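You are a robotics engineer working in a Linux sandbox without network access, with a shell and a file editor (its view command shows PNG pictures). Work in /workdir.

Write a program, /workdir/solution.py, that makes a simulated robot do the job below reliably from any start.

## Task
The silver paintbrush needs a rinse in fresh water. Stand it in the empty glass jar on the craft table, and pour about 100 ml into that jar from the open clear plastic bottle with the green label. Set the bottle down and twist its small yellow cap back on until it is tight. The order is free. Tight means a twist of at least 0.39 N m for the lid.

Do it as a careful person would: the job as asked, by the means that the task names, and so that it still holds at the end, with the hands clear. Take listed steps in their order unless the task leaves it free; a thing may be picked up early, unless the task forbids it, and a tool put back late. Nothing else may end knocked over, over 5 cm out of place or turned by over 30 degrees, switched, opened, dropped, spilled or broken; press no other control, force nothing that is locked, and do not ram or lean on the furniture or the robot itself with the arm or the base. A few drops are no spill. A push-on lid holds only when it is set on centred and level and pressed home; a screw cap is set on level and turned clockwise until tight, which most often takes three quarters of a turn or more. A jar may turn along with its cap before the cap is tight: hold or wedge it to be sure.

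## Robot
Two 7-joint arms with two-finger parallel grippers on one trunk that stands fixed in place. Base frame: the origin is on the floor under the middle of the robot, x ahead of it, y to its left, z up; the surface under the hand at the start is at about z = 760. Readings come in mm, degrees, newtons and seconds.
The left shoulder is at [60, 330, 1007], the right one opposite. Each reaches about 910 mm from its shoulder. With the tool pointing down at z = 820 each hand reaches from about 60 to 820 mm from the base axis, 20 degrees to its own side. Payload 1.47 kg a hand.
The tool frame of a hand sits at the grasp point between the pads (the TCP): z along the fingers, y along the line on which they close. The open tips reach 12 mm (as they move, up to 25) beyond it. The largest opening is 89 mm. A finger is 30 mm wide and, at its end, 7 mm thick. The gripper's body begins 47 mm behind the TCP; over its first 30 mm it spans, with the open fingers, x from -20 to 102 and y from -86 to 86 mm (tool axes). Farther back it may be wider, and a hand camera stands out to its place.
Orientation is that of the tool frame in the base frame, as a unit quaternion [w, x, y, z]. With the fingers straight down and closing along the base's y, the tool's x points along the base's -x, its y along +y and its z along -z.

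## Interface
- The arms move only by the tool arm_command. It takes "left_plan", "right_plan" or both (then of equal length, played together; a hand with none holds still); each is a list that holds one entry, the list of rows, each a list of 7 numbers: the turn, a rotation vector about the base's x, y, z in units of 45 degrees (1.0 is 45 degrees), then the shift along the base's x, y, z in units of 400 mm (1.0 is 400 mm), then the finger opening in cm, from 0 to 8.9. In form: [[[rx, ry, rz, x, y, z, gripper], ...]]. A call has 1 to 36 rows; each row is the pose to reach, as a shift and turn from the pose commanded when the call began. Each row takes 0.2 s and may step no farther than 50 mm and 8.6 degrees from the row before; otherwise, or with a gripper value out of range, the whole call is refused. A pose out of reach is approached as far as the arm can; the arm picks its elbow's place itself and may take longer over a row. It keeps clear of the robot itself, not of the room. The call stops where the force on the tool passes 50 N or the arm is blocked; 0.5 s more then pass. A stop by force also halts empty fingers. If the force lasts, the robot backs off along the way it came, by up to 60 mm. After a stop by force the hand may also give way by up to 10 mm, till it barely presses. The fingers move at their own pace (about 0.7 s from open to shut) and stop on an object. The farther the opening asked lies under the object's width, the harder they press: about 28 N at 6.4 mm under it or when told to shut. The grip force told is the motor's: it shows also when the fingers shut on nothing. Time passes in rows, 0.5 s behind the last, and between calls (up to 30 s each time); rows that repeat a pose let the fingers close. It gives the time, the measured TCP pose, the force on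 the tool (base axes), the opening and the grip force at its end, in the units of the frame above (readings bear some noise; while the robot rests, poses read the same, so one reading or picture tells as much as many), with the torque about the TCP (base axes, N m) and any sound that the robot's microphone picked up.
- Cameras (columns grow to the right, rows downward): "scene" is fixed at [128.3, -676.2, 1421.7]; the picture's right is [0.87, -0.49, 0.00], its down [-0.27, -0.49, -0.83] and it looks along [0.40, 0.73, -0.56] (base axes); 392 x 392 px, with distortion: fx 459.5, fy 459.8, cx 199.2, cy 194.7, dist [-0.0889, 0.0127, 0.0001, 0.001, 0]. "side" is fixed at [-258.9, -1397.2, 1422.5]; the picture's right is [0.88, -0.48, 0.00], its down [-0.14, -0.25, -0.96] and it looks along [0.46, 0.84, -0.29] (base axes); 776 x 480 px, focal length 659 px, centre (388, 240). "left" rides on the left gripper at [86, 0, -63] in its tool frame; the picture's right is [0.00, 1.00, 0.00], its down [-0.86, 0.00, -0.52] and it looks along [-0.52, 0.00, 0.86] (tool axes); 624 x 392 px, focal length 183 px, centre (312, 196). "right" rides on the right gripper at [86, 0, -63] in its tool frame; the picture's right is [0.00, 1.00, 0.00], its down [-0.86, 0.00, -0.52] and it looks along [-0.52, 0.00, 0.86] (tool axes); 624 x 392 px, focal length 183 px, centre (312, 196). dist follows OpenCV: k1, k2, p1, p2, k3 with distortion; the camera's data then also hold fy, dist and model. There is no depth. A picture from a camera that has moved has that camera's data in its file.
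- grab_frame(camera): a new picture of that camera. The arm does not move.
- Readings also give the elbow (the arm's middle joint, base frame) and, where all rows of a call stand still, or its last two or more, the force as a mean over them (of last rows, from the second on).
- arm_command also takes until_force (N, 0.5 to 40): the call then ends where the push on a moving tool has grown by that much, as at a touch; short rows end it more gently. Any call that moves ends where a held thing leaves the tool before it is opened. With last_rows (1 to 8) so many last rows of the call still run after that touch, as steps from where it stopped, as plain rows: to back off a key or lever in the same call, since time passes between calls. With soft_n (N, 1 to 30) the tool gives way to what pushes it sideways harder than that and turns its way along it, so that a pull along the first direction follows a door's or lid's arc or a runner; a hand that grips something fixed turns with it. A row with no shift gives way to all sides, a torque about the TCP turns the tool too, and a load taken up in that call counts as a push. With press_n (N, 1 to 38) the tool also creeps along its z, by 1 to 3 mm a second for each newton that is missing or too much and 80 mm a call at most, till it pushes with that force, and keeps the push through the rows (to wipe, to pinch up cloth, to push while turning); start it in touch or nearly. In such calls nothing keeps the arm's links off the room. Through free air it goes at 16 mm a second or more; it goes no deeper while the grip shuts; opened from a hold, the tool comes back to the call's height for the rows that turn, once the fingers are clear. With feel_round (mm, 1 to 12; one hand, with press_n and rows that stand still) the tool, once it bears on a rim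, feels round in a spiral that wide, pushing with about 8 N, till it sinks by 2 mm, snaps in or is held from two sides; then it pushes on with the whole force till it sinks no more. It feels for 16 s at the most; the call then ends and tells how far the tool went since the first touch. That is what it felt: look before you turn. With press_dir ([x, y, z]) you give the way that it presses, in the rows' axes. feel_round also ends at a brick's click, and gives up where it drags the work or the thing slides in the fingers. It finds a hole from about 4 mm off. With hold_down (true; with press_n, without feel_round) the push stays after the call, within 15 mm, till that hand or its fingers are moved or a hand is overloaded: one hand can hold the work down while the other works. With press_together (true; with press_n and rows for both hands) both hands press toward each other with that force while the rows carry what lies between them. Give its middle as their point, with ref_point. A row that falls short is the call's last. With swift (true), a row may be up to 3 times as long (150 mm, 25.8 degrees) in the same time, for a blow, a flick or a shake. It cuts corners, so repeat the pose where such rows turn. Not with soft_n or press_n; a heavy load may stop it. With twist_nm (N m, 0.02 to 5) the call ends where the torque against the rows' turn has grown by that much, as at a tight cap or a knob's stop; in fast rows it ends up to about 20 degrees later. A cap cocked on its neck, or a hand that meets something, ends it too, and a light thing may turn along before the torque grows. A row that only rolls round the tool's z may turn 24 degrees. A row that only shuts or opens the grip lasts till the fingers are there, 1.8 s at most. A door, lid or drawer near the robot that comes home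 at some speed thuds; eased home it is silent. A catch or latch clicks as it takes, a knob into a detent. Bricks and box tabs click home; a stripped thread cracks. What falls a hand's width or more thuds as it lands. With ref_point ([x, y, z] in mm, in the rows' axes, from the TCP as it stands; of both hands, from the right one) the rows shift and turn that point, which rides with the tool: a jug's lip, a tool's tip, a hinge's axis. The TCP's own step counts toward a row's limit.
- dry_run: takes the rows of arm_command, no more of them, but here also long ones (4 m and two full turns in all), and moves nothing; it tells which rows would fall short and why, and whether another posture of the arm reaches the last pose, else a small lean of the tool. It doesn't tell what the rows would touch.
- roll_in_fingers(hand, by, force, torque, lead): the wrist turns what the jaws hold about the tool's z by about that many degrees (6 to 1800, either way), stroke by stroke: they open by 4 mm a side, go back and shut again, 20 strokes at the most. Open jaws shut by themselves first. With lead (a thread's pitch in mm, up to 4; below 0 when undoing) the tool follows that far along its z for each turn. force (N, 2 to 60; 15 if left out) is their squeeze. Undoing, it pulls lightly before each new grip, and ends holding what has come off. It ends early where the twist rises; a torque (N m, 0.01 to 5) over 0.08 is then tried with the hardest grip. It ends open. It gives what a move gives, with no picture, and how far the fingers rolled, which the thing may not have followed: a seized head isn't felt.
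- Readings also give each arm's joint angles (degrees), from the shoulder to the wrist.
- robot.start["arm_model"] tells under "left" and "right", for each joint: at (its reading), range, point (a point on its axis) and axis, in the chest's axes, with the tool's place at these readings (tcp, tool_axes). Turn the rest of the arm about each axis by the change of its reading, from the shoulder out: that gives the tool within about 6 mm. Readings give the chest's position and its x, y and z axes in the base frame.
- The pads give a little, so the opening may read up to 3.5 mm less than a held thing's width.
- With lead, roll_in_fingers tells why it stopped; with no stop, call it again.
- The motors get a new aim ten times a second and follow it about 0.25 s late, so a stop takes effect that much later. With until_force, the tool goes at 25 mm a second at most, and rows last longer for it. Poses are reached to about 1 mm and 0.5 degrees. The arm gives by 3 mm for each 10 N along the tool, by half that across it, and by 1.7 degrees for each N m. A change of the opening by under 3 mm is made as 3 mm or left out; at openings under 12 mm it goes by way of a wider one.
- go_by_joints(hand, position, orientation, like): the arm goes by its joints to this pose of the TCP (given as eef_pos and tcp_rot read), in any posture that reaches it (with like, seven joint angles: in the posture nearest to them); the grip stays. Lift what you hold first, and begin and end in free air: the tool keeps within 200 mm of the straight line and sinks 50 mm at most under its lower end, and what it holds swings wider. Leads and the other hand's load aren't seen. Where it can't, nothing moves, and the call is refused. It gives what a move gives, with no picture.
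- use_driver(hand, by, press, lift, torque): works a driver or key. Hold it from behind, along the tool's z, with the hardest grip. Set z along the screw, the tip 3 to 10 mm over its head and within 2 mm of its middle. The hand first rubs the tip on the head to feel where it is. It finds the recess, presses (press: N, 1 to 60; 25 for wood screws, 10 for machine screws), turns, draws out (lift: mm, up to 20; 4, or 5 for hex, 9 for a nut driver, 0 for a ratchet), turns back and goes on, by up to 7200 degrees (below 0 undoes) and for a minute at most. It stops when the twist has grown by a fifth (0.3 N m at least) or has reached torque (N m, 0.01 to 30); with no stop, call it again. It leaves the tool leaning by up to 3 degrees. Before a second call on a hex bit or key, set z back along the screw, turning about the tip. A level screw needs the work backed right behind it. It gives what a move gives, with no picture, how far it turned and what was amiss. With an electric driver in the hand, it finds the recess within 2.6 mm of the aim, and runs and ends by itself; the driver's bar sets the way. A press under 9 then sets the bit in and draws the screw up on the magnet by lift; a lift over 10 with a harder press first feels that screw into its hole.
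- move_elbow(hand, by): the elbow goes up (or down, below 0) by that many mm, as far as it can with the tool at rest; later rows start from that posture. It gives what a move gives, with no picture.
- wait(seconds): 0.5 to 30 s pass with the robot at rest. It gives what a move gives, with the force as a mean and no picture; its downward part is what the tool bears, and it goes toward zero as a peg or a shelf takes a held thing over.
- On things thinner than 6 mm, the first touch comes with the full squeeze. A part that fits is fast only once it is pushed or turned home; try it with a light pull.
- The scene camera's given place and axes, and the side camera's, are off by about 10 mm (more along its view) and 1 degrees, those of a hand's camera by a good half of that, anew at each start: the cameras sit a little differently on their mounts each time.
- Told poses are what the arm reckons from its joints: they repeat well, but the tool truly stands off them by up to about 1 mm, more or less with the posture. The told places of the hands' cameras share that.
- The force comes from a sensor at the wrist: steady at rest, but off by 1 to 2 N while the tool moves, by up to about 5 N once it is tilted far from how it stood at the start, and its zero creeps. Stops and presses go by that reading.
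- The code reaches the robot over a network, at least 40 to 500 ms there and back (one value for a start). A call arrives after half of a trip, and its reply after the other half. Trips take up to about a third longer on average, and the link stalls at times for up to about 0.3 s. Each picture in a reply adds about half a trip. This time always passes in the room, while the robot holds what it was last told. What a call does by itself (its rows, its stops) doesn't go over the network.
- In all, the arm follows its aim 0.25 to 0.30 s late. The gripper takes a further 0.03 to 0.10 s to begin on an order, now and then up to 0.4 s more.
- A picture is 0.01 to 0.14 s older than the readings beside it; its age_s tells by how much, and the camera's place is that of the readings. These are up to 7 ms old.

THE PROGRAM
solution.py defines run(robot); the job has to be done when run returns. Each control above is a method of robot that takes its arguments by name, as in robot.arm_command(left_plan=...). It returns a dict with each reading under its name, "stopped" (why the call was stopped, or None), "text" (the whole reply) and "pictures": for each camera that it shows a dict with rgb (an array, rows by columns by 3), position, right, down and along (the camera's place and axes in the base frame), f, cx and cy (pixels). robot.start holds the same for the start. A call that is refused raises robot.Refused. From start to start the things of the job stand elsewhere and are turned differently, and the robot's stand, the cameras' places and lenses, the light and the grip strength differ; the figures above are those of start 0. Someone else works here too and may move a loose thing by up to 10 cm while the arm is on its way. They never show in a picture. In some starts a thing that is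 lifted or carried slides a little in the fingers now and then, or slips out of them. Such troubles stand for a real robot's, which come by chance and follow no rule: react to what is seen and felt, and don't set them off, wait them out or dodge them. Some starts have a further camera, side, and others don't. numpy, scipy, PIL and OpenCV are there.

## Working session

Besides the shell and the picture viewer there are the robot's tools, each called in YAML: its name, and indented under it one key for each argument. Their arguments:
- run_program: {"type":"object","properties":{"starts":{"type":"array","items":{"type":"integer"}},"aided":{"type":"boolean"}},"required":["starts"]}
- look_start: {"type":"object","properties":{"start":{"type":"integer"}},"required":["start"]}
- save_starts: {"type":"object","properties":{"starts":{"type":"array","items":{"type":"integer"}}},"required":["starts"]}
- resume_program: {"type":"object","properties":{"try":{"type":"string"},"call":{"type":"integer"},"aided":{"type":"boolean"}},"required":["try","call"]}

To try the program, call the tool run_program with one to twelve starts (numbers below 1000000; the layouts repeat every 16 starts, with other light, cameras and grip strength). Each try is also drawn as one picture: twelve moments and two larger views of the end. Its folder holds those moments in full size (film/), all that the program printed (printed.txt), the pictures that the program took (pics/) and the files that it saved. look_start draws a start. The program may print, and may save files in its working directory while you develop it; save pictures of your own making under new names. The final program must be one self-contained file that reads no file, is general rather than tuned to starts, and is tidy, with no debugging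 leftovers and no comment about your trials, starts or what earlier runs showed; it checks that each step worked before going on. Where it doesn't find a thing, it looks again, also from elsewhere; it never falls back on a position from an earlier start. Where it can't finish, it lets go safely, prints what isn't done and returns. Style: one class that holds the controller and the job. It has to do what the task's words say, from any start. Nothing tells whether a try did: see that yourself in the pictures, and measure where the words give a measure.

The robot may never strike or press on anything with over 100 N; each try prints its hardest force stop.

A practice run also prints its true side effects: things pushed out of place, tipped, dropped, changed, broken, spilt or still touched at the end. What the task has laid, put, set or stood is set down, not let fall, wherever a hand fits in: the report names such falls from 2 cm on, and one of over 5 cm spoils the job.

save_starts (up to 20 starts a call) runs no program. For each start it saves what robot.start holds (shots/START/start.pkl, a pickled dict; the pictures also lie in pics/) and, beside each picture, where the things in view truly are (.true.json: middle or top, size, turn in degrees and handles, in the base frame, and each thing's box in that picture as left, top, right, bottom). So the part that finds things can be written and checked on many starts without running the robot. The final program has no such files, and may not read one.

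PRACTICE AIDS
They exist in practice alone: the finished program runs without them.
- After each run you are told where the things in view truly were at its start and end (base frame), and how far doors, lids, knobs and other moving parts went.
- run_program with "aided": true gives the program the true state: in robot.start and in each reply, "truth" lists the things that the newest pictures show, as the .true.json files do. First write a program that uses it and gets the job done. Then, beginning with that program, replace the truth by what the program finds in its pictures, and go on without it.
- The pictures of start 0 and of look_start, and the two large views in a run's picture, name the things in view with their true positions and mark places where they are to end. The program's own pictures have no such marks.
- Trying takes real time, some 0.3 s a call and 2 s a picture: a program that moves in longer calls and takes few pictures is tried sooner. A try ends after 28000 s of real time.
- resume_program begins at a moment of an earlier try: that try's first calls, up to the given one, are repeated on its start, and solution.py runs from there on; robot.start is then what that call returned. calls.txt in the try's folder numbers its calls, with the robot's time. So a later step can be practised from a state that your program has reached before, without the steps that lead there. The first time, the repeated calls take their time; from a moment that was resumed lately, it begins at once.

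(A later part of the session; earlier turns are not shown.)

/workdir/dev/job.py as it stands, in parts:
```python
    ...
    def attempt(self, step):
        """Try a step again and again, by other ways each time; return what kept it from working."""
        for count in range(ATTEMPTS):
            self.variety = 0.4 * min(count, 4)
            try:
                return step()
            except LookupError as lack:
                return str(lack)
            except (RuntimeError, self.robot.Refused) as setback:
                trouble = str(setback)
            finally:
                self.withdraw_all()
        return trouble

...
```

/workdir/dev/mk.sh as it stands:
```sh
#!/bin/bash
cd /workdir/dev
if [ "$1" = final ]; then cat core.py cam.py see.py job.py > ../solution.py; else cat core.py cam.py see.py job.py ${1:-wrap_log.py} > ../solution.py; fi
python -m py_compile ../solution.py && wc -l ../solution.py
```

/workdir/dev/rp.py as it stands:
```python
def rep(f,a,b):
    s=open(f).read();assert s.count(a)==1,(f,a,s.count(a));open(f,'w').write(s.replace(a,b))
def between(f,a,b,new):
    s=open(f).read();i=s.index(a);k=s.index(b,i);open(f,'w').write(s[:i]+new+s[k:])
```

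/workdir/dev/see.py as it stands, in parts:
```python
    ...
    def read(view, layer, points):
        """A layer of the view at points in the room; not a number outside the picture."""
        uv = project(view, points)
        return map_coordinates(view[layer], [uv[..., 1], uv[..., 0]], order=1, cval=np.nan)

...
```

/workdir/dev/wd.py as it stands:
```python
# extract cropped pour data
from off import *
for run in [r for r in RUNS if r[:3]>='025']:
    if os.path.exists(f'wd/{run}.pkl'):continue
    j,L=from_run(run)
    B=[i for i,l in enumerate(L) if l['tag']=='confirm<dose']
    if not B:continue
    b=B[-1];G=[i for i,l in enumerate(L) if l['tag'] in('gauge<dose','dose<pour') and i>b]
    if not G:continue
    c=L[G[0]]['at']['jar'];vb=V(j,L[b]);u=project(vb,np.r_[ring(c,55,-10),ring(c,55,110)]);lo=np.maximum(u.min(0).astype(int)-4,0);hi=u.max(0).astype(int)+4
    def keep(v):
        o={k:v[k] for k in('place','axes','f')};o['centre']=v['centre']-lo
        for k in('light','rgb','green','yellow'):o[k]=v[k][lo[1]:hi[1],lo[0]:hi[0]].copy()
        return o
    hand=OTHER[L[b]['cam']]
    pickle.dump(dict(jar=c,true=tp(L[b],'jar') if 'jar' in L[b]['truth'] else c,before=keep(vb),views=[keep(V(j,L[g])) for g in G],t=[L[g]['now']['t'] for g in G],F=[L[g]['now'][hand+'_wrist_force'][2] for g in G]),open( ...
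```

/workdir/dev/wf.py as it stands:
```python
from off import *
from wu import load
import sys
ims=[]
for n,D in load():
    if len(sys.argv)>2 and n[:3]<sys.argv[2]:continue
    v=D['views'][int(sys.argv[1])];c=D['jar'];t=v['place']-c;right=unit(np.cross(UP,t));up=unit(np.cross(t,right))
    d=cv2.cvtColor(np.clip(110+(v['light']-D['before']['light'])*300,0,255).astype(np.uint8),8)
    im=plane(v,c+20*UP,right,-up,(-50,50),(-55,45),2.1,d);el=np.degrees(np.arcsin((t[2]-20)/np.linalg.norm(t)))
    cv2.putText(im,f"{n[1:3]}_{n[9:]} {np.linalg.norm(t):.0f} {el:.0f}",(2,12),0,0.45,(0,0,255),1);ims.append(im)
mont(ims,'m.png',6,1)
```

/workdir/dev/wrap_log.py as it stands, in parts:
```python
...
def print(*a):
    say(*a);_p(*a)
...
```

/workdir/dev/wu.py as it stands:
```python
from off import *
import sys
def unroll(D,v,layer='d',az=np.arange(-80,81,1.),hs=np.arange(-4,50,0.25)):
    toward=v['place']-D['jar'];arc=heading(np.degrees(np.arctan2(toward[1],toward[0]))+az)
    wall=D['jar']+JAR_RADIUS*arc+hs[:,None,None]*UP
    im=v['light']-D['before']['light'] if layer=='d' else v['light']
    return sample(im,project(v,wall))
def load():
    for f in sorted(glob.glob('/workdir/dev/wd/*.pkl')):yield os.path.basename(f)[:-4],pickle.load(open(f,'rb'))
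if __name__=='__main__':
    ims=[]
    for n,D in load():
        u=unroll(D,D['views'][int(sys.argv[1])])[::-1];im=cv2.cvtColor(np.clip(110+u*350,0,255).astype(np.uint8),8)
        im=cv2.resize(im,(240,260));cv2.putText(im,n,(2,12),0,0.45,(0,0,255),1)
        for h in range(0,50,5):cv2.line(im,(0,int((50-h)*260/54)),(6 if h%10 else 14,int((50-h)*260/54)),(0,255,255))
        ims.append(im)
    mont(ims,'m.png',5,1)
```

View /workdir/dev/m.png

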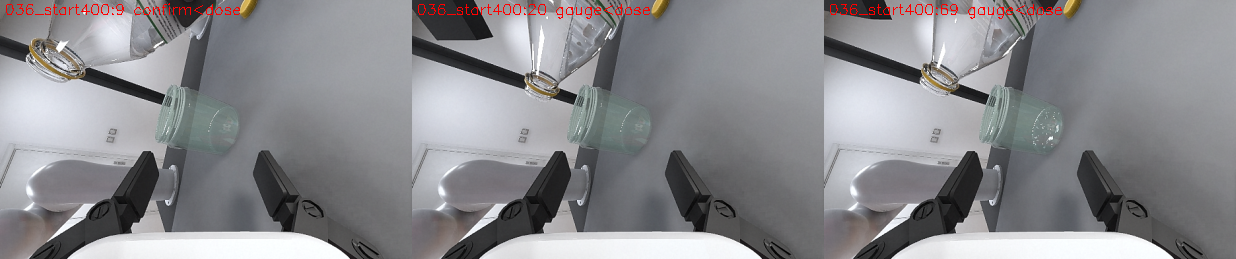

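run_program:
  starts: [400,409,411,412,413,414,415,416,417,418,419,420]

```text
start 400: the program ran to its end; ended at 106 s after 53 calls; force stops 0; side effects: none; picture: runs/037_start400/film.png
truly, at the start (base frame, mm): round paintbrush middle [626.0, -52.0, 777.0], turned 90.0 degrees; rinse jar top [324.0, -156.0, 765.0], turned -31.0 degrees; water bottle middle [421.0, -47.0, 866.0], turned -77.0 degrees; rinsing jar middle [324.0, -156.0, 810.0], turned -31.0 degrees; lid middle [350.0, 70.0, 766.0], turned -90.0 degrees; rust paint pan middle [544.0, 180.0, 774.0], turned -60.0 degrees; ochre paint pan middle [517.0, 228.0, 773.0], turned -60.0 degrees; sepia paint pan middle [571.0, 133.0, 774.0], turned -60.0 degrees
truly, at the end (base frame, mm): round paintbrush middle [626.0, -52.0, 777.0], turned 90.0 degrees; rinse jar top [324.0, -156.0, 765.0], turned -31.0 degrees; water bottle middle [422.0, -48.0, 866.0], turned -77.0 degrees; rinsing jar middle [324.0, -156.0, 810.0], turned -31.0 degrees; sponge middle [515.0, 420.0, 776.0]; happy birthday stamp middle [525.0, -520.0, 774.0], turned -86.0 degrees
Traceback (most recent call last):
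  File "solution.py", line 1384, in run
    try:j.run()
        ~~~~~^^
  File "solution.py", line 1310, in run
    trouble = self.attempt(step)
  File "solution.py", line 1381, in attempt
    return super().attempt(logged)
           ~~~~~~~~~~~~~~~^^^^^^^^
  File "solution.py", line 1287, in attempt
    return step()
  File "solution.py", line 1378, in logged
    try:return step()
               ~~~~^^
  File "solution.py", line 1100, in pour
    self.dose(hand, watcher, pose_at)
    ~~~~~~~~~^^^^^^^^^^^^^^^^^^^^^^^^
  File "solution.py", line 1043, in dose
    full = self.weigh(hand, pose_at(POUR_READY))
  File "solution.py", line 1374, in weigh
    r=super().weigh(*a);print('load',round(r),end='; ');return r
                        ~~~~~^^^^^^^^^^^^^^^^^^^^^^^^^^
TypeError: print() got an unexpected keyword argument 'end'

poured 0 t 106.1 calls 53 looks 10

start 409: the program ran to its end; ended at 137 s after 71 calls; force stops 0; side effects: none; picture: runs/037_start409/film.png
truly, at the start (base frame, mm): round paintbrush middle [626.0, 48.0, 777.0], turned 90.0 degrees; rinse jar top [257.0, -64.0, 765.0], turned -158.0 degrees; water bottle middle [555.0, -40.0, 866.0], turned 97.0 degrees; rinsing jar middle [257.0, -64.0, 810.0], turned -158.0 degrees; lid middle [350.0, 170.0, 766.0], turned -90.0 degrees; rust paint pan middle [544.0, 280.0, 774.0], turned -60.0 degrees; sepia paint pan middle [571.0, 233.0, 774.0], turned -60.0 degrees; ochre paint pan middle [517.0, 328.0, 773.0], turned -60.0 degrees; black paint pan middle [598.0, 185.0, 774.0], turned -60.0 degrees; white paint pan middle [626.0, 137.0, 774.0], turned -60.0 degrees; violet paint pan middle [581.0, 301.0, 774.0], turned -60.0 degrees; balloon card middle [596.0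, 62.0, 760.0], turned -90.0 degrees; navy paint pan middle [608.0, 253.0, 774.0], turned -60.0 degrees; cobalt paint pan middle [554.0, 349.0, 773.0], turned -60.0 degrees; indigo paint pan middle [635.0, 206.0, 774.0], turned -60.0 degrees; watercolour box middle [623.0, 262.0, 770.0], turned -60.0 degrees
truly, at the end (base frame, mm): round paintbrush middle [626.0, 48.0, 777.0], turned 90.0 degrees; rinse jar top [257.0, -64.0, 765.0], turned -158.0 degrees; water bottle middle [555.0, -40.0, 866.0], turned 97.0 degrees; rinsing jar middle [257.0, -64.0, 810.0], turned -158.0 degrees; happy birthday stamp middle [525.0, -420.0, 774.0], turned -86.0 degrees; sponge middle [515.0, 520.0, 776.0]; ochre paint pan middle [517.0, 328.0, 773.0], turned -60.0 degrees
! pour 18 30.1 the bottle is not seen where it was ['take', 'confirm']
Traceback (most recent call last):
  File "solution.py", line 1384, in run
    try:j.run()
        ~~~~~^^
  File "solution.py", line 1310, in run
    trouble = self.attempt(step)
  File "solution.py", line 1381, in attempt
    return super().attempt(logged)
           ~~~~~~~~~~~~~~~^^^^^^^^
  File "solution.py", line 1287, in attempt
    return step()
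  File "solution.py", line 1378, in logged
    try:return step()
               ~~~~^^
  File "solution.py", line 1100, in pour
    self.dose(hand, watcher, pose_at)
    ~~~~~~~~~^^^^^^^^^^^^^^^^^^^^^^^^
  File "solution.py", line 1043, in dose
    full = self.weigh(hand, pose_at(POUR_READY))
  File "solution.py", line 1374, in weigh
    r=super().weigh(*a);print('load',round(r),end='; ');return r
                        ~~~~~^^^^^^^^^^^^^^^^^^^^^^^^^^
TypeError: print() got an unexpected keyword argument 'end'

poured 0 t 137.0 calls 71 looks 13

start 411: the program ran to its end; ended at 121 s after 53 calls; force stops 0; side effects: none; picture: runs/037_start411/film.png
truly, at the start (base frame, mm): round paintbrush middle [676.0, -2.0, 777.0], turned 90.0 degrees; rinse jar top [321.0, 46.0, 765.0], turned -3.0 degrees; water bottle middle [550.0, -83.0, 866.0], turned 16.0 degrees; rinsing jar middle [321.0, 46.0, 810.0], turned -3.0 degrees; lid middle [400.0, 120.0, 766.0], turned -90.0 degrees
truly, at the end (base frame, mm): round paintbrush middle [676.0, -2.0, 777.0], turned 90.0 degrees; rinse jar top [321.0, 46.0, 765.0], turned -3.0 degrees; water bottle middle [550.0, -83.0, 866.0], turned 15.0 degrees; rinsing jar middle [321.0, 46.0, 810.0], turned -3.0 degrees
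Traceback (most recent call last):
  File "solution.py", line 1384, in run
    try:j.run()
        ~~~~~^^
  File "solution.py", line 1310, in run
    trouble = self.attempt(step)
  File "solution.py", line 1381, in attempt
    return super().attempt(logged)
           ~~~~~~~~~~~~~~~^^^^^^^^
  File "solution.py", line 1287, in attempt
    return step()
  File "solution.py", line 1378, in logged
    try:return step()
               ~~~~^^
  File "solution.py", line 1100, in pour
    self.dose(hand, watcher, pose_at)
    ~~~~~~~~~^^^^^^^^^^^^^^^^^^^^^^^^
  File "solution.py", line 1043, in dose
    full = self.weigh(hand, pose_at(POUR_READY))
  File "solution.py", line 1374, in weigh
    r=super().weigh(*a);print('load',round(r),end='; ');return r
                        ~~~~~^^^^^^^^^^^^^^^^^^^^^^^^^^
TypeError: print() got an unexpected keyword argument 'end'

poured 0 t 121.0 calls 53 looks 10

start 412: the program ran to its end; ended at 198 s after 91 calls; force stops 0; side effects: none; picture: runs/037_start412/film.png
truly, at the start (base frame, mm): round paintbrush middle [676.0, 49.0, 777.0], turned 90.0 degrees; rinse jar top [430.0, -322.0, 765.0], turned 2.0 degrees; water bottle middle [521.0, -70.0, 866.0], turned 153.0 degrees; rinsing jar middle [430.0, -322.0, 810.0], turned 2.0 degrees; lid middle [400.0, 170.0, 766.0], turned -90.0 degrees; balloon card middle [646.0, 62.0, 760.0], turned -90.0 degrees; sepia paint pan middle [621.0, 233.0, 774.0], turned -60.0 degrees; black paint pan middle [648.0, 185.0, 774.0], turned -60.0 degrees; rust paint pan middle [594.0, 280.0, 774.0], turned -60.0 degrees; white paint pan middle [676.0, 137.0, 774.0], turned -60.0 degrees
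truly, at the end (base frame, mm): round paintbrush middle [676.0, 49.0, 777.0], turned 90.0 degrees; rinse jar top [404.0, -382.0, 765.0], turned 4.0 degrees; water bottle middle [523.0, -69.0, 866.0], turned 151.0 degrees; rinsing jar middle [404.0, -382.0, 810.0], turned 4.0 degrees
truly, parts that move: stamp press lid turns from 0 (shut) to 178 (open) degrees: -0.2 at the start, -0.2 to -0.2 on the way, -0.2 at the end
! pour 32 66.3 the jar is not where it was ['watch_jar', 'confirm']
Traceback (most recent call last):
  File "solution.py", line 1384, in run
    try:j.run()
        ~~~~~^^
  File "solution.py", line 1310, in run
    trouble = self.attempt(step)
  File "solution.py", line 1381, in attempt
    return super().attempt(logged)
           ~~~~~~~~~~~~~~~^^^^^^^^
  File "solution.py", line 1287, in attempt
    return step()
  File "solution.py", line 1378, in logged
    try:return step()
               ~~~~^^
  File "solution.py", line 1100, in pour
    self.dose(hand, watcher, pose_at)
    ~~~~~~~~~^^^^^^^^^^^^^^^^^^^^^^^^
  File "solution.py", line 1043, in dose
    full = self.weigh(hand, pose_at(POUR_READY))
  File "solution.py", line 1374, in weigh
    r=super().weigh(*a);print('load',round(r),end='; ');return r
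                        ~~~~~^^^^^^^^^^^^^^^^^^^^^^^^^^
TypeError: print() got an unexpected keyword argument 'end'

poured 0 t 198.1 calls 91 looks 18

start 413: the program ran to its end; ended at 109 s after 53 calls; force stops 0; side effects: none; picture: runs/037_start413/film.png
truly, at the start (base frame, mm): round paintbrush middle [676.0, -52.0, 777.0], turned 90.0 degrees; rinse jar top [334.0, -322.0, 765.0], turned -14.0 degrees; water bottle middle [298.0, -31.0, 866.0], turned 85.0 degrees; rinsing jar middle [334.0, -322.0, 810.0], turned -14.0 degrees; lid middle [400.0, 70.0, 766.0], turned -90.0 degrees; rust paint pan middle [594.0, 180.0, 774.0], turned -60.0 degrees; sepia paint pan middle [621.0, 133.0, 774.0], turned -60.0 degrees; ochre paint pan middle [567.0, 228.0, 773.0], turned -60.0 degrees; black paint pan middle [648.0, 85.0, 774.0], turned -60.0 degrees; balloon card middle [646.0, -38.0, 760.0], turned -90.0 degrees; violet paint pan middle [631.0, 201.0, 774.0], turned -60.0 degrees; white paint pan middle [676.0, 37.0, 774.0], turned -60.0 degrees; navy paint pan middle [658.0, 153.0, 774.0], turned -60.0 degrees; cobalt paint pan middle [604.0, 249.0, 773.0], turned -60.0 degrees; indigo paint pan middle [685.0, 106.0, 774.0], turned -60.0 degrees; watercolour box middle [673.0, 162.0, 770.0], turned -60.0 degrees
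truly, at the end (base frame, mm): round paintbrush middle [676.0, -52.0, 777.0], turned 90.0 degrees; rinse jar top [334.0, -322.0, 765.0], turned -14.0 degrees; water bottle middle [298.0, -31.0, 866.0], turned 85.0 degrees; rinsing jar middle [334.0, -322.0, 810.0], turned -14.0 degrees
Traceback (most recent call last):
  File "solution.py", line 1384, in run
    try:j.run()
        ~~~~~^^
  File "solution.py", line 1310, in run
    trouble = self.attempt(step)
  File "solution.py", line 1381, in attempt
    return super().attempt(logged)
           ~~~~~~~~~~~~~~~^^^^^^^^
  File "solution.py", line 1287, in attempt
    return step()
  File "solution.py", line 1378, in logged
    try:return step()
               ~~~~^^
  File "solution.py", line 1100, in pour
    self.dose(hand, watcher, pose_at)
    ~~~~~~~~~^^^^^^^^^^^^^^^^^^^^^^^^
  File "solution.py", line 1043, in dose
    full = self.weigh(hand, pose_at(POUR_READY))
  File "solution.py", line 1374, in weigh
    r=super().weigh(*a);print('load',round(r),end='; ');return r
                        ~~~~~^^^^^^^^^^^^^^^^^^^^^^^^^^
TypeError: print() got an unexpected keyword argument 'end'

poured 0 t 109.3 calls 53 looks 10

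start 414: the program ran to its end; ended at 103 s after 53 calls; force stops 0; side effects: none; picture: runs/037_start414/film.png
truly, at the start (base frame, mm): round paintbrush middle [626.0, -52.0, 777.0], turned 90.0 degrees; rinse jar top [320.0, -340.0, 765.0], turned -84.0 degrees; water bottle middle [328.0, 3.0, 866.0], turned -76.0 degrees; rinsing jar middle [320.0, -340.0, 810.0], turned -84.0 degrees; lid middle [350.0, 70.0, 766.0], turned -90.0 degrees; sepia paint pan middle [571.0, 133.0, 774.0], turned -60.0 degrees; rust paint pan middle [544.0, 180.0, 774.0], turned -60.0 degrees; black paint pan middle [598.0, 85.0, 774.0], turned -60.0 degrees; ochre paint pan middle [517.0, 228.0, 773.0], turned -60.0 degrees; white paint pan middle [626.0, 37.0, 774.0], turned -60.0 degrees; balloon card middle [596.0, -38.0, 760.0], turned -90.0 degrees; navy paint pan middle [608.0, 153.0, 774.0], turned -60.0 degrees; violet paint pan middle [581.0, 201.0, 774.0], turned -60.0 degrees; indigo paint pan middle [635.0, 106.0, 774.0], turned -60.0 degrees; cobalt paint pan middle [554.0, 249.0, 773.0], turned -60.0 degrees; watercolour box middle [623.0, 162.0, 770.0], turned -60.0 degrees
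truly, at the end (base frame, mm): round paintbrush middle [626.0, -52.0, 777.0], turned 90.0 degrees; rinse jar top [320.0, -340.0, 765.0], turned -84.0 degrees; water bottle middle [324.0, 5.0, 866.0], turned -75.0 degrees; rinsing jar middle [320.0, -340.0, 810.0], turned -84.0 degrees; sponge middle [515.0, 420.0, 776.0]; happy birthday stamp middle [525.0, -520.0, 774.0], turned -86.0 degrees
Traceback (most recent call last):
  File "solution.py", line 1384, in run
    try:j.run()
        ~~~~~^^
  File "solution.py", line 1310, in run
    trouble = self.attempt(step)
  File "solution.py", line 1381, in attempt
    return super().attempt(logged)
           ~~~~~~~~~~~~~~~^^^^^^^^
  File "solution.py", line 1287, in attempt
    return step()
  File "solution.py", line 1378, in logged
    try:return step()
               ~~~~^^
  File "solution.py", line 1100, in pour
    self.dose(hand, watcher, pose_at)
    ~~~~~~~~~^^^^^^^^^^^^^^^^^^^^^^^^
  File "solution.py", line 1043, in dose
    full = self.weigh(hand, pose_at(POUR_READY))
  File "solution.py", line 1374, in weigh
    r=super().weigh(*a);print('load',round(r),end='; ');return r
                        ~~~~~^^^^^^^^^^^^^^^^^^^^^^^^^^
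TypeError: print() got an unexpected keyword argument 'end'

poured 0 t 103.0 calls 53 looks 10

start 415: the program ran to its end; ended at 107 s after 53 calls; force stops 0; side effects: none; picture: runs/037_start415/film.png
truly, at the start (base frame, mm): round paintbrush middle [626.0, 48.0, 777.0], turned 90.0 degrees; rinse jar top [327.0, 72.0, 765.0], turned -132.0 degrees; water bottle middle [540.0, -38.0, 866.0], turned 27.0 degrees; rinsing jar middle [327.0, 72.0, 810.0], turned -132.0 degrees; lid middle [350.0, 170.0, 766.0], turned -90.0 degrees
truly, at the end (base frame, mm): round paintbrush middle [626.0, 48.0, 777.0], turned 90.0 degrees; rinse jar top [327.0, 72.0, 765.0], turned -132.0 degrees; water bottle middle [539.0, -37.0, 866.0], turned 27.0 degrees; rinsing jar middle [327.0, 72.0, 810.0], turned -132.0 degrees; happy birthday stamp middle [525.0, -420.0, 774.0], turned -86.0 degrees; sponge middle [515.0, 520.0, 776.0]; ochre paint pan middle [517.0, 328.0, 773.0], turned -60.0 degrees
Traceback (most recent call last):
  File "solution.py", line 1384, in run
    try:j.run()
        ~~~~~^^
  File "solution.py", line 1310, in run
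    trouble = self.attempt(step)
  File "solution.py", line 1381, in attempt
    return super().attempt(logged)
           ~~~~~~~~~~~~~~~^^^^^^^^
  File "solution.py", line 1287, in attempt
    return step()
  File "solution.py", line 1378, in logged
    try:return step()
               ~~~~^^
  File "solution.py", line 1100, in pour
    self.dose(hand, watcher, pose_at)
    ~~~~~~~~~^^^^^^^^^^^^^^^^^^^^^^^^
  File "solution.py", line 1043, in dose
    full = self.weigh(hand, pose_at(POUR_READY))
  File "solution.py", line 1374, in weigh
    r=super().weigh(*a);print('load',round(r),end='; ');return r
                        ~~~~~^^^^^^^^^^^^^^^^^^^^^^^^^^
TypeError: print() got an unexpected keyword argument 'end'

poured 0 t 106.7 calls 53 looks 10

start 416: the program ran to its end; ended at 185 s after 90 calls; force stops 0; side effects: none; picture: runs/037_start416/film.png
truly, at the start (base frame, mm): round paintbrush middle [626.0, -52.0, 777.0], turned 90.0 degrees; rinse jar top [324.0, -156.0, 765.0], turned -31.0 degrees; water bottle middle [421.0, -47.0, 866.0], turned -77.0 degrees; rinsing jar middle [324.0, -156.0, 810.0], turned -31.0 degrees; lid middle [350.0, 70.0, 766.0], turned -90.0 degrees; rust paint pan middle [544.0, 180.0, 774.0], turned -60.0 degrees; sepia paint pan middle [571.0, 133.0, 774.0], turned -60.0 degrees; ochre paint pan middle [517.0, 228.0, 773.0], turned -60.0 degrees; black paint pan middle [598.0, 85.0, 774.0], turned -60.0 degrees; violet paint pan middle [581.0, 201.0, 774.0], turned -60.0 degrees; navy paint pan middle [608.0, 153.0, 774.0], turned -60.0 degrees; cobalt paint pan middle [554.0, 249.0, 773.0], turned -60.0 degrees; white paint pan middle [626.0, 37.0, 774.0], turned -60.0 degrees; indigo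 paint pan middle [635.0, 106.0, 774.0], turned -60.0 degrees; watercolour box middle [623.0, 162.0, 770.0], turned -60.0 degrees; balloon card middle [596.0, -38.0, 760.0], turned -90.0 degrees
truly, at the end (base frame, mm): round paintbrush middle [626.0, -52.0, 777.0], turned 90.0 degrees; rinse jar top [317.0, -215.0, 765.0], turned -33.0 degrees; water bottle middle [422.0, -48.0, 866.0], turned -76.0 degrees; rinsing jar middle [317.0, -215.0, 810.0], turned -33.0 degrees; sponge middle [515.0, 420.0, 776.0]; happy birthday stamp middle [525.0, -520.0, 774.0], turned -86.0 degrees
! pour 25 50.4 the jar is not seen where it was ['watch_jar', 'confirm']
Traceback (most recent call last):
  File "solution.py", line 1384, in run
    try:j.run()
        ~~~~~^^
  File "solution.py", line 1310, in run
    trouble = self.attempt(step)
  File "solution.py", line 1381, in attempt
    return super().attempt(logged)
           ~~~~~~~~~~~~~~~^^^^^^^^
  File "solution.py", line 1287, in attempt
    return step()
  File "solution.py", line 1378, in logged
    try:return step()
               ~~~~^^
  File "solution.py", line 1100, in pour
    self.dose(hand, watcher, pose_at)
    ~~~~~~~~~^^^^^^^^^^^^^^^^^^^^^^^^
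  File "solution.py", line 1043, in dose
    full = self.weigh(hand, pose_at(POUR_READY))
  File "solution.py", line 1374, in weigh
    r=super().weigh(*a);print('load',round(r),end='; ');return r
                        ~~~~~^^^^^^^^^^^^^^^^^^^^^^^^^^
TypeError: print() got an unexpected keyword argument 'end'

poured 0 t 185.2 calls 90 looks 18

start 417: the program ran to its end; ended at 120 s after 58 calls; force stops 0; side effects: none; picture: runs/037_start417/film.png
truly, at the start (base frame, mm): round paintbrush middle [676.0, -2.0, 777.0], turned 90.0 degrees; rinse jar top [341.0, -227.0, 765.0], turned -159.0 degrees; water bottle middle [497.0, -54.0, 866.0], turned -122.0 degrees; rinsing jar middle [341.0, -227.0, 810.0], turned -159.0 degrees; lid middle [400.0, 120.0, 766.0], turned -90.0 degrees
truly, at the end (base frame, mm): round paintbrush middle [676.0, -2.0, 777.0], turned 90.0 degrees; rinse jar top [341.0, -227.0, 765.0], turned -159.0 degrees; water bottle middle [497.0, -54.0, 866.0], turned -122.0 degrees; rinsing jar middle [341.0, -227.0, 810.0], turned -159.0 degrees
Traceback (most recent call last):
  File "solution.py", line 1384, in run
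    try:j.run()
        ~~~~~^^
  File "solution.py", line 1310, in run
    trouble = self.attempt(step)
  File "solution.py", line 1381, in attempt
    return super().attempt(logged)
           ~~~~~~~~~~~~~~~^^^^^^^^
  File "solution.py", line 1287, in attempt
    return step()
  File "solution.py", line 1378, in logged
    try:return step()
               ~~~~^^
  File "solution.py", line 1100, in pour
    self.dose(hand, watcher, pose_at)
    ~~~~~~~~~^^^^^^^^^^^^^^^^^^^^^^^^
  File "solution.py", line 1043, in dose
    full = self.weigh(hand, pose_at(POUR_READY))
  File "solution.py", line 1374, in weigh
    r=super().weigh(*a);print('load',round(r),end='; ');return r
                        ~~~~~^^^^^^^^^^^^^^^^^^^^^^^^^^
TypeError: print() got an unexpected keyword argument 'end'

poured 0 t 119.8 calls 58 looks 11

start 418: the program ran to its end; ended at 276 s after 126 calls; force stops 0; side effects: none; picture: runs/037_start418/film.png
truly, at the start (base frame, mm): round paintbrush middle [626.0, -2.0, 777.0], turned 90.0 degrees; rinse jar top [322.0, -28.0, 765.0], turned 83.0 degrees; water bottle middle [332.0, 218.0, 866.0], turned -143.0 degrees; rinsing jar middle [322.0, -28.0, 810.0], turned 83.0 degrees; lid middle [350.0, 120.0, 766.0], turned -90.0 degrees; balloon card middle [596.0, 12.0, 760.0], turned -90.0 degrees; ochre paint pan middle [517.0, 278.0, 773.0], turned -60.0 degrees; white paint pan middle [626.0, 87.0, 774.0], turned -60.0 degrees; rust paint pan middle [544.0, 230.0, 774.0], turned -60.0 degrees; black paint pan middle [598.0, 135.0, 774.0], turned -60.0 degrees
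truly, at the end (base frame, mm): round paintbrush middle [626.0, -2.0, 777.0], turned 90.0 degrees; rinse jar top [298.0, 50.0, 765.0], turned 86.0 degrees; water bottle middle [331.0, 216.0, 866.0], turned -143.0 degrees; rinsing jar middle [298.0, 50.0, 810.0], turned 86.0 degrees; sponge middle [515.0, 470.0, 776.0]; happy birthday stamp middle [525.0, -470.0, 774.0], turned -86.0 degrees
! pour 27 59.1 the jar is not where it was ['watch_jar', 'confirm']
! pour 67 145.4 the bottle has slid in the fingers ['bring', 'check_bottle']
Traceback (most recent call last):
  File "solution.py", line 1384, in run
    try:j.run()
        ~~~~~^^
  File "solution.py", line 1310, in run
    trouble = self.attempt(step)
  File "solution.py", line 1381, in attempt
    return super().attempt(logged)
           ~~~~~~~~~~~~~~~^^^^^^^^
  File "solution.py", line 1287, in attempt
    return step()
  File "solution.py", line 1378, in logged
    try:return step()
               ~~~~^^
  File "solution.py", line 1100, in pour
    self.dose(hand, watcher, pose_at)
    ~~~~~~~~~^^^^^^^^^^^^^^^^^^^^^^^^
  File "solution.py", line 1043, in dose
    full = self.weigh(hand, pose_at(POUR_READY))
  File "solution.py", line 1374, in weigh
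    r=super().weigh(*a);print('load',round(r),end='; ');return r
                        ~~~~~^^^^^^^^^^^^^^^^^^^^^^^^^^
TypeError: print() got an unexpected keyword argument 'end'

poured 0 t 276.2 calls 126 looks 25

start 419: the program ran to its end; ended at 151 s after 78 calls; force stops 0; side effects: none; picture: runs/037_start419/film.png
truly, at the start (base frame, mm): round paintbrush middle [626.0, -52.0, 777.0], turned 90.0 degrees; rinse jar top [400.0, -385.0, 765.0], turned 172.0 degrees; water bottle middle [221.0, -104.0, 866.0], turned -107.0 degrees; rinsing jar middle [400.0, -385.0, 810.0], turned 172.0 degrees; happy birthday stamp middle [525.0, -520.0, 774.0], turned -86.0 degrees; thank you stamp middle [585.0, -525.0, 774.0], turned -96.0 degrees; clear yay stamp middle [556.0, -618.0, 764.0], turned -94.0 degrees; pink craft mat middle [605.0, -494.0, 761.0], turned -90.0 degrees; ink blending tool middle [660.0, -530.0, 793.0], turned -90.0 degrees; blank card middle [595.0, -385.0, 762.0], turned -92.0 degrees; clear smile stamp middle [552.0, -666.0, 764.0], turned -94.0 degrees; clear for you stamp middle [602.0, -621.0, 764.0], turned -94.0 degrees; lid middle [350.0, 70.0, 766.0], turned -90.0 degrees; clear stamp sheet middle [600.0, -645.0, 762.0], turned -94.0 degrees; clear party stamp middle [598.0, -669.0, 764.0], turned -94.0 degrees; clear hooray stamp middle [647.0, -624.0, 764.0], turned -94.0 degrees
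truly, at the end (base frame, mm): round paintbrush middle [626.0, -52.0, 777.0], turned 90.0 degrees; rinse jar top [400.0, -385.0, 765.0], turned 172.0 degrees; water bottle middle [220.0, -104.0, 866.0], turned -98.0 degrees; rinsing jar middle [400.0, -385.0, 810.0], turned 172.0 degrees; sponge middle [515.0, 420.0, 776.0]; happy birthday stamp middle [525.0, -520.0, 774.0], turned -86.0 degrees
set down (np.float64(2.0), array([ 219.6, -103.6,  760. ]), 15) {'brush'}
Traceback (most recent call last):
  File "solution.py", line 1384, in run
    try:j.run()
        ~~~~~^^
  File "solution.py", line 1310, in run
    trouble = self.attempt(step)
  File "solution.py", line 1381, in attempt
    return super().attempt(logged)
           ~~~~~~~~~~~~~~~^^^^^^^^
  File "solution.py", line 1287, in attempt
    return step()
  File "solution.py", line 1378, in logged
    try:return step()
               ~~~~^^
  File "solution.py", line 1100, in pour
    self.dose(hand, watcher, pose_at)
    ~~~~~~~~~^^^^^^^^^^^^^^^^^^^^^^^^
  File "solution.py", line 1043, in dose
    full = self.weigh(hand, pose_at(POUR_READY))
  File "solution.py", line 1374, in weigh
    r=super().weigh(*a);print('load',round(r),end='; ');return r
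                        ~~~~~^^^^^^^^^^^^^^^^^^^^^^^^^^
TypeError: print() got an unexpected keyword argument 'end'

poured 0 t 150.8 calls 78 looks 15

start 420: the program ran to its end; ended at 121 s after 53 calls; force stops 0; side effects: none; picture: runs/037_start420/film.png
truly, at the start (base frame, mm): round paintbrush middle [676.0, -51.0, 777.0], turned 90.0 degrees; rinse jar top [306.0, -317.0, 765.0], turned 71.0 degrees; water bottle middle [379.0, -12.0, 866.0], turned -51.0 degrees; rinsing jar middle [306.0, -317.0, 810.0], turned 71.0 degrees; lid middle [400.0, 70.0, 766.0], turned -90.0 degrees
truly, at the end (base frame, mm): round paintbrush middle [676.0, -51.0, 777.0], turned 90.0 degrees; rinse jar top [306.0, -317.0, 765.0], turned 71.0 degrees; water bottle middle [379.0, -12.0, 866.0], turned -51.0 degrees; rinsing jar middle [306.0, -317.0, 810.0], turned 71.0 degrees
Traceback (most recent call last):
  File "solution.py", line 1384, in run
    try:j.run()
        ~~~~~^^
  File "solution.py", line 1310, in run
    trouble = self.attempt(step)
  File "solution.py", line 1381, in attempt
    return super().attempt(logged)
           ~~~~~~~~~~~~~~~^^^^^^^^
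  File "solution.py", line 1287, in attempt
    return step()
  File "solution.py", line 1378, in logged
    try:return step()
               ~~~~^^
  File "solution.py", line 1100, in pour
    self.dose(hand, watcher, pose_at)
    ~~~~~~~~~^^^^^^^^^^^^^^^^^^^^^^^^
  File "solution.py", line 1043, in dose
    full = self.weigh(hand, pose_at(POUR_READY))
  File "solution.py", line 1374, in weigh
    r=super().weigh(*a);print('load',round(r),end='; ');return r
                        ~~~~~^^^^^^^^^^^^^^^^^^^^^^^^^^
TypeError: print() got an unexpected keyword argument 'end'

poured 0 t 120.5 calls 53 looks 10
```

```bash
cd /workdir/dev; python - <<'E'
from rp import *
rep('wrap_log.py',"print('load',round(r),end='; ')","print('load',round(r))")
rep('job.py',"except (RuntimeError, self.robot.Refused) as setback:","except (RuntimeError, ValueError, self.robot.Refused) as setback:")
E
./mk.sh
```

```text
1387 ../solution.py
```

run_program:
  starts: [400,409]

```text
start 400: the program ran to its end; ended at 473 s after 233 calls; force stops 0; side effects: none; picture: runs/038_start400/film.png
truly, at the start (base frame, mm): round paintbrush middle [626.0, -52.0, 777.0], turned 90.0 degrees; rinse jar top [324.0, -156.0, 765.0], turned -31.0 degrees; water bottle middle [421.0, -47.0, 866.0], turned -77.0 degrees; rinsing jar middle [324.0, -156.0, 810.0], turned -31.0 degrees; lid middle [350.0, 70.0, 766.0], turned -90.0 degrees; rust paint pan middle [544.0, 180.0, 774.0], turned -60.0 degrees; ochre paint pan middle [517.0, 228.0, 773.0], turned -60.0 degrees; sepia paint pan middle [571.0, 133.0, 774.0], turned -60.0 degrees
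truly, at the end (base frame, mm): round paintbrush middle [404.0, -103.0, 852.0], turned 158.0 degrees; rinse jar top [383.0, -93.0, 765.0], turned -30.0 degrees; water bottle middle [437.0, -28.0, 866.0], turned -75.0 degrees; rinsing jar middle [383.0, -93.0, 810.0], turned -30.0 degrees; sponge middle [515.0, 420.0, 776.0]; happy birthday stamp middle [525.0, -520.0, 774.0], turned -86.0 degrees; lid middle [437.0, -28.0, 970.0], turned 1.0 degrees
! pour 27 56.4 the jar is not where it was ['watch_jar', 'confirm']
set down (np.float64(9.8), array([436.9, -30.6, 760. ]), 0) {'brush'}
load 541
load 520
load 510
poured 104 t 473.2 calls 233 looks 60

start 409: the program ran to its end; ended at 376 s after 210 calls; force stops 0; side effects: none; picture: runs/038_start409/film.png
truly, at the start (base frame, mm): round paintbrush middle [626.0, 48.0, 777.0], turned 90.0 degrees; rinse jar top [257.0, -64.0, 765.0], turned -158.0 degrees; water bottle middle [555.0, -40.0, 866.0], turned 97.0 degrees; rinsing jar middle [257.0, -64.0, 810.0], turned -158.0 degrees; lid middle [350.0, 170.0, 766.0], turned -90.0 degrees; rust paint pan middle [544.0, 280.0, 774.0], turned -60.0 degrees; sepia paint pan middle [571.0, 233.0, 774.0], turned -60.0 degrees; ochre paint pan middle [517.0, 328.0, 773.0], turned -60.0 degrees; black paint pan middle [598.0, 185.0, 774.0], turned -60.0 degrees; white paint pan middle [626.0, 137.0, 774.0], turned -60.0 degrees; violet paint pan middle [581.0, 301.0, 774.0], turned -60.0 degrees; balloon card middle [596.0, 62.0, 760.0], turned -90.0 degrees; navy paint pan middle [608.0, 253.0, 774.0], turned -60.0 degrees; cobalt paint pan middle [554.0, 349.0, 773.0], turned -60.0 degrees; indigo paint pan middle [635.0, 206.0,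 774.0], turned -60.0 degrees; watercolour box middle [623.0, 262.0, 770.0], turned -60.0 degrees
truly, at the end (base frame, mm): round paintbrush middle [242.0, -82.0, 852.0], turned 61.0 degrees; rinse jar top [257.0, -64.0, 765.0], turned -158.0 degrees; water bottle middle [556.0, -41.0, 866.0], turned 97.0 degrees; rinsing jar middle [257.0, -64.0, 810.0], turned -158.0 degrees; happy birthday stamp middle [525.0, -420.0, 774.0], turned -86.0 degrees; sponge middle [515.0, 520.0, 776.0]; ochre paint pan middle [517.0, 328.0, 773.0], turned -60.0 degrees
! pour 18 26.2 the bottle is not seen where it was ['take', 'confirm']
load 520
poured 95 t 376.2 calls 210 looks 55
```

```bash
cd /workdir/dev; grep -E "water|load" ../runs/038_start400/out.txt | tr -s ' \n' ' '; echo;  grep -E "water|load" ../runs/038_start409/out.txt | tr -s ' \n' ' '; echo; awk '/STEP stand_brush/{f=1} f' ../runs/038_start409/out.txt | grep stopped | cut -c1-100; python wd.py >/dev/null; python wf.py -1 038
```

```text
load 541 water 0 water 0 water 0 water 0 water 0 water 0 water 0 water 0 water 0 water 0 water 0 water 0 load 520 water 0 load 510 water 24.8 water 32.2 water 49.8 water 52.2 water 58.5 water 64.8 water 67.2 water 74.8 water 79.8 water 83.5 water 84.8 water 92.2 water 94.8 water 103.5 
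load 520 water 0 water 0 water 0 water 0 water 0 water 0 water 0 water 0 water 0 water 0 water 4.8 water 31.0 water 38.5 water 42.2 water 57.2 water 58.5 water 62.2 water 66.0 water 66.0 water 74.8 water 79.8 water 88.5 water 83.5 water 93.5 water 99.8 water 94.8 
198 arm l 361.2 [241.6, -83.3, 910.9] F [1.7, -2.9, -1.1] w 8.4 stopped in row 31 (left hand): the f
```

View /workdir/dev/m.png

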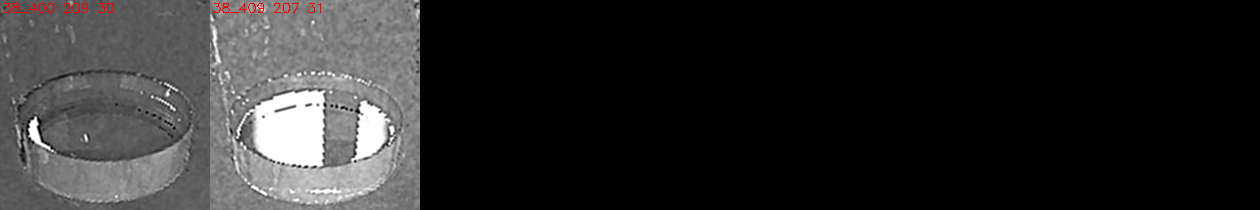

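```bash
cd /workdir/dev; mkdir -p bak38; cp core.py cam.py see.py job.py bak38/; ./mk.sh final; awk 'length>110' ../solution.py; grep -nE "print|open\(|pickle|truth|TODO|debug" ../solution.py; python -m pyflakes ../solution.py 2>&1 | head; python - <<'E'
import ast,re
s=open('/workdir/solution.py').read();t=ast.parse(s)
names=[n.name for n in ast.walk(t) if isinstance(n,ast.FunctionDef)]+re.findall(r'\b[A-Z][A-Z_]{2,}\b',s)
print([n for n in set(names) if len(re.findall(r'\b'+n+r'\b',s))<2])
E
ls ../runs/038_start400 ../runs/038_start400/pics | head -30; cat $(ls ../runs/038_start400/pics/*.json | sed -n 12p); head -20 ../runs/038_start400/calls.txt; grep -n "roll" ../runs/038_start400/calls.txt
```

```text
1316 ../solution.py
1312:                print(f"Not done: {goal} ({trouble}).")
python3.13: No module named pyflakes
['TCP', 'MORPH_TOPHAT', 'match_cap', '__init__', 'match_bottle']
../runs/038_start400:
calls.txt
film
film.png
log.pkl
out.txt
pics
printed.txt
solution.py

../runs/038_start400/pics:
000_left.json
000_left.png
000_right.json
000_right.png
000_scene.json
000_scene.png
000_side.json
000_side.png
016_left.json
016_left.png
020_left.json
020_left.png
025_left.json
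025_left.png
028_left.json
028_left.png
031_right.json
031_right.png
034_right.json
{"position": [503.1, 85.4, 1185.2], "right": [-0.8662, 0.4995, -0.0057], "down": [0.3113, 0.5307, -0.7883], "along": [-0.3907, -0.6847, -0.6152], "f": 183.4, "cx": 312.0, "cy": 196.0, "age_s": 0.091}1 3.4 s arm_command
2 4.3 s arm_command
3 5.9 s go_by_joints
4 6.1 s dry_run
5 6.9 s arm_command
6 7.8 s arm_command
7 8.7 s arm_command
8 10.6 s go_by_joints
9 10.7 s dry_run
10 11.6 s arm_command
11 21.8 s go_by_joints
12 21.9 s dry_run
13 22.1 s grab_frame
14 23.1 s arm_command
15 29.2 s arm_command
16 29.4 s grab_frame
17 35.6 s arm_command
18 37.4 s arm_command
19 39.7 s arm_command
20 39.9 s grab_frame
184:184 362.2 s roll_in_fingers
```

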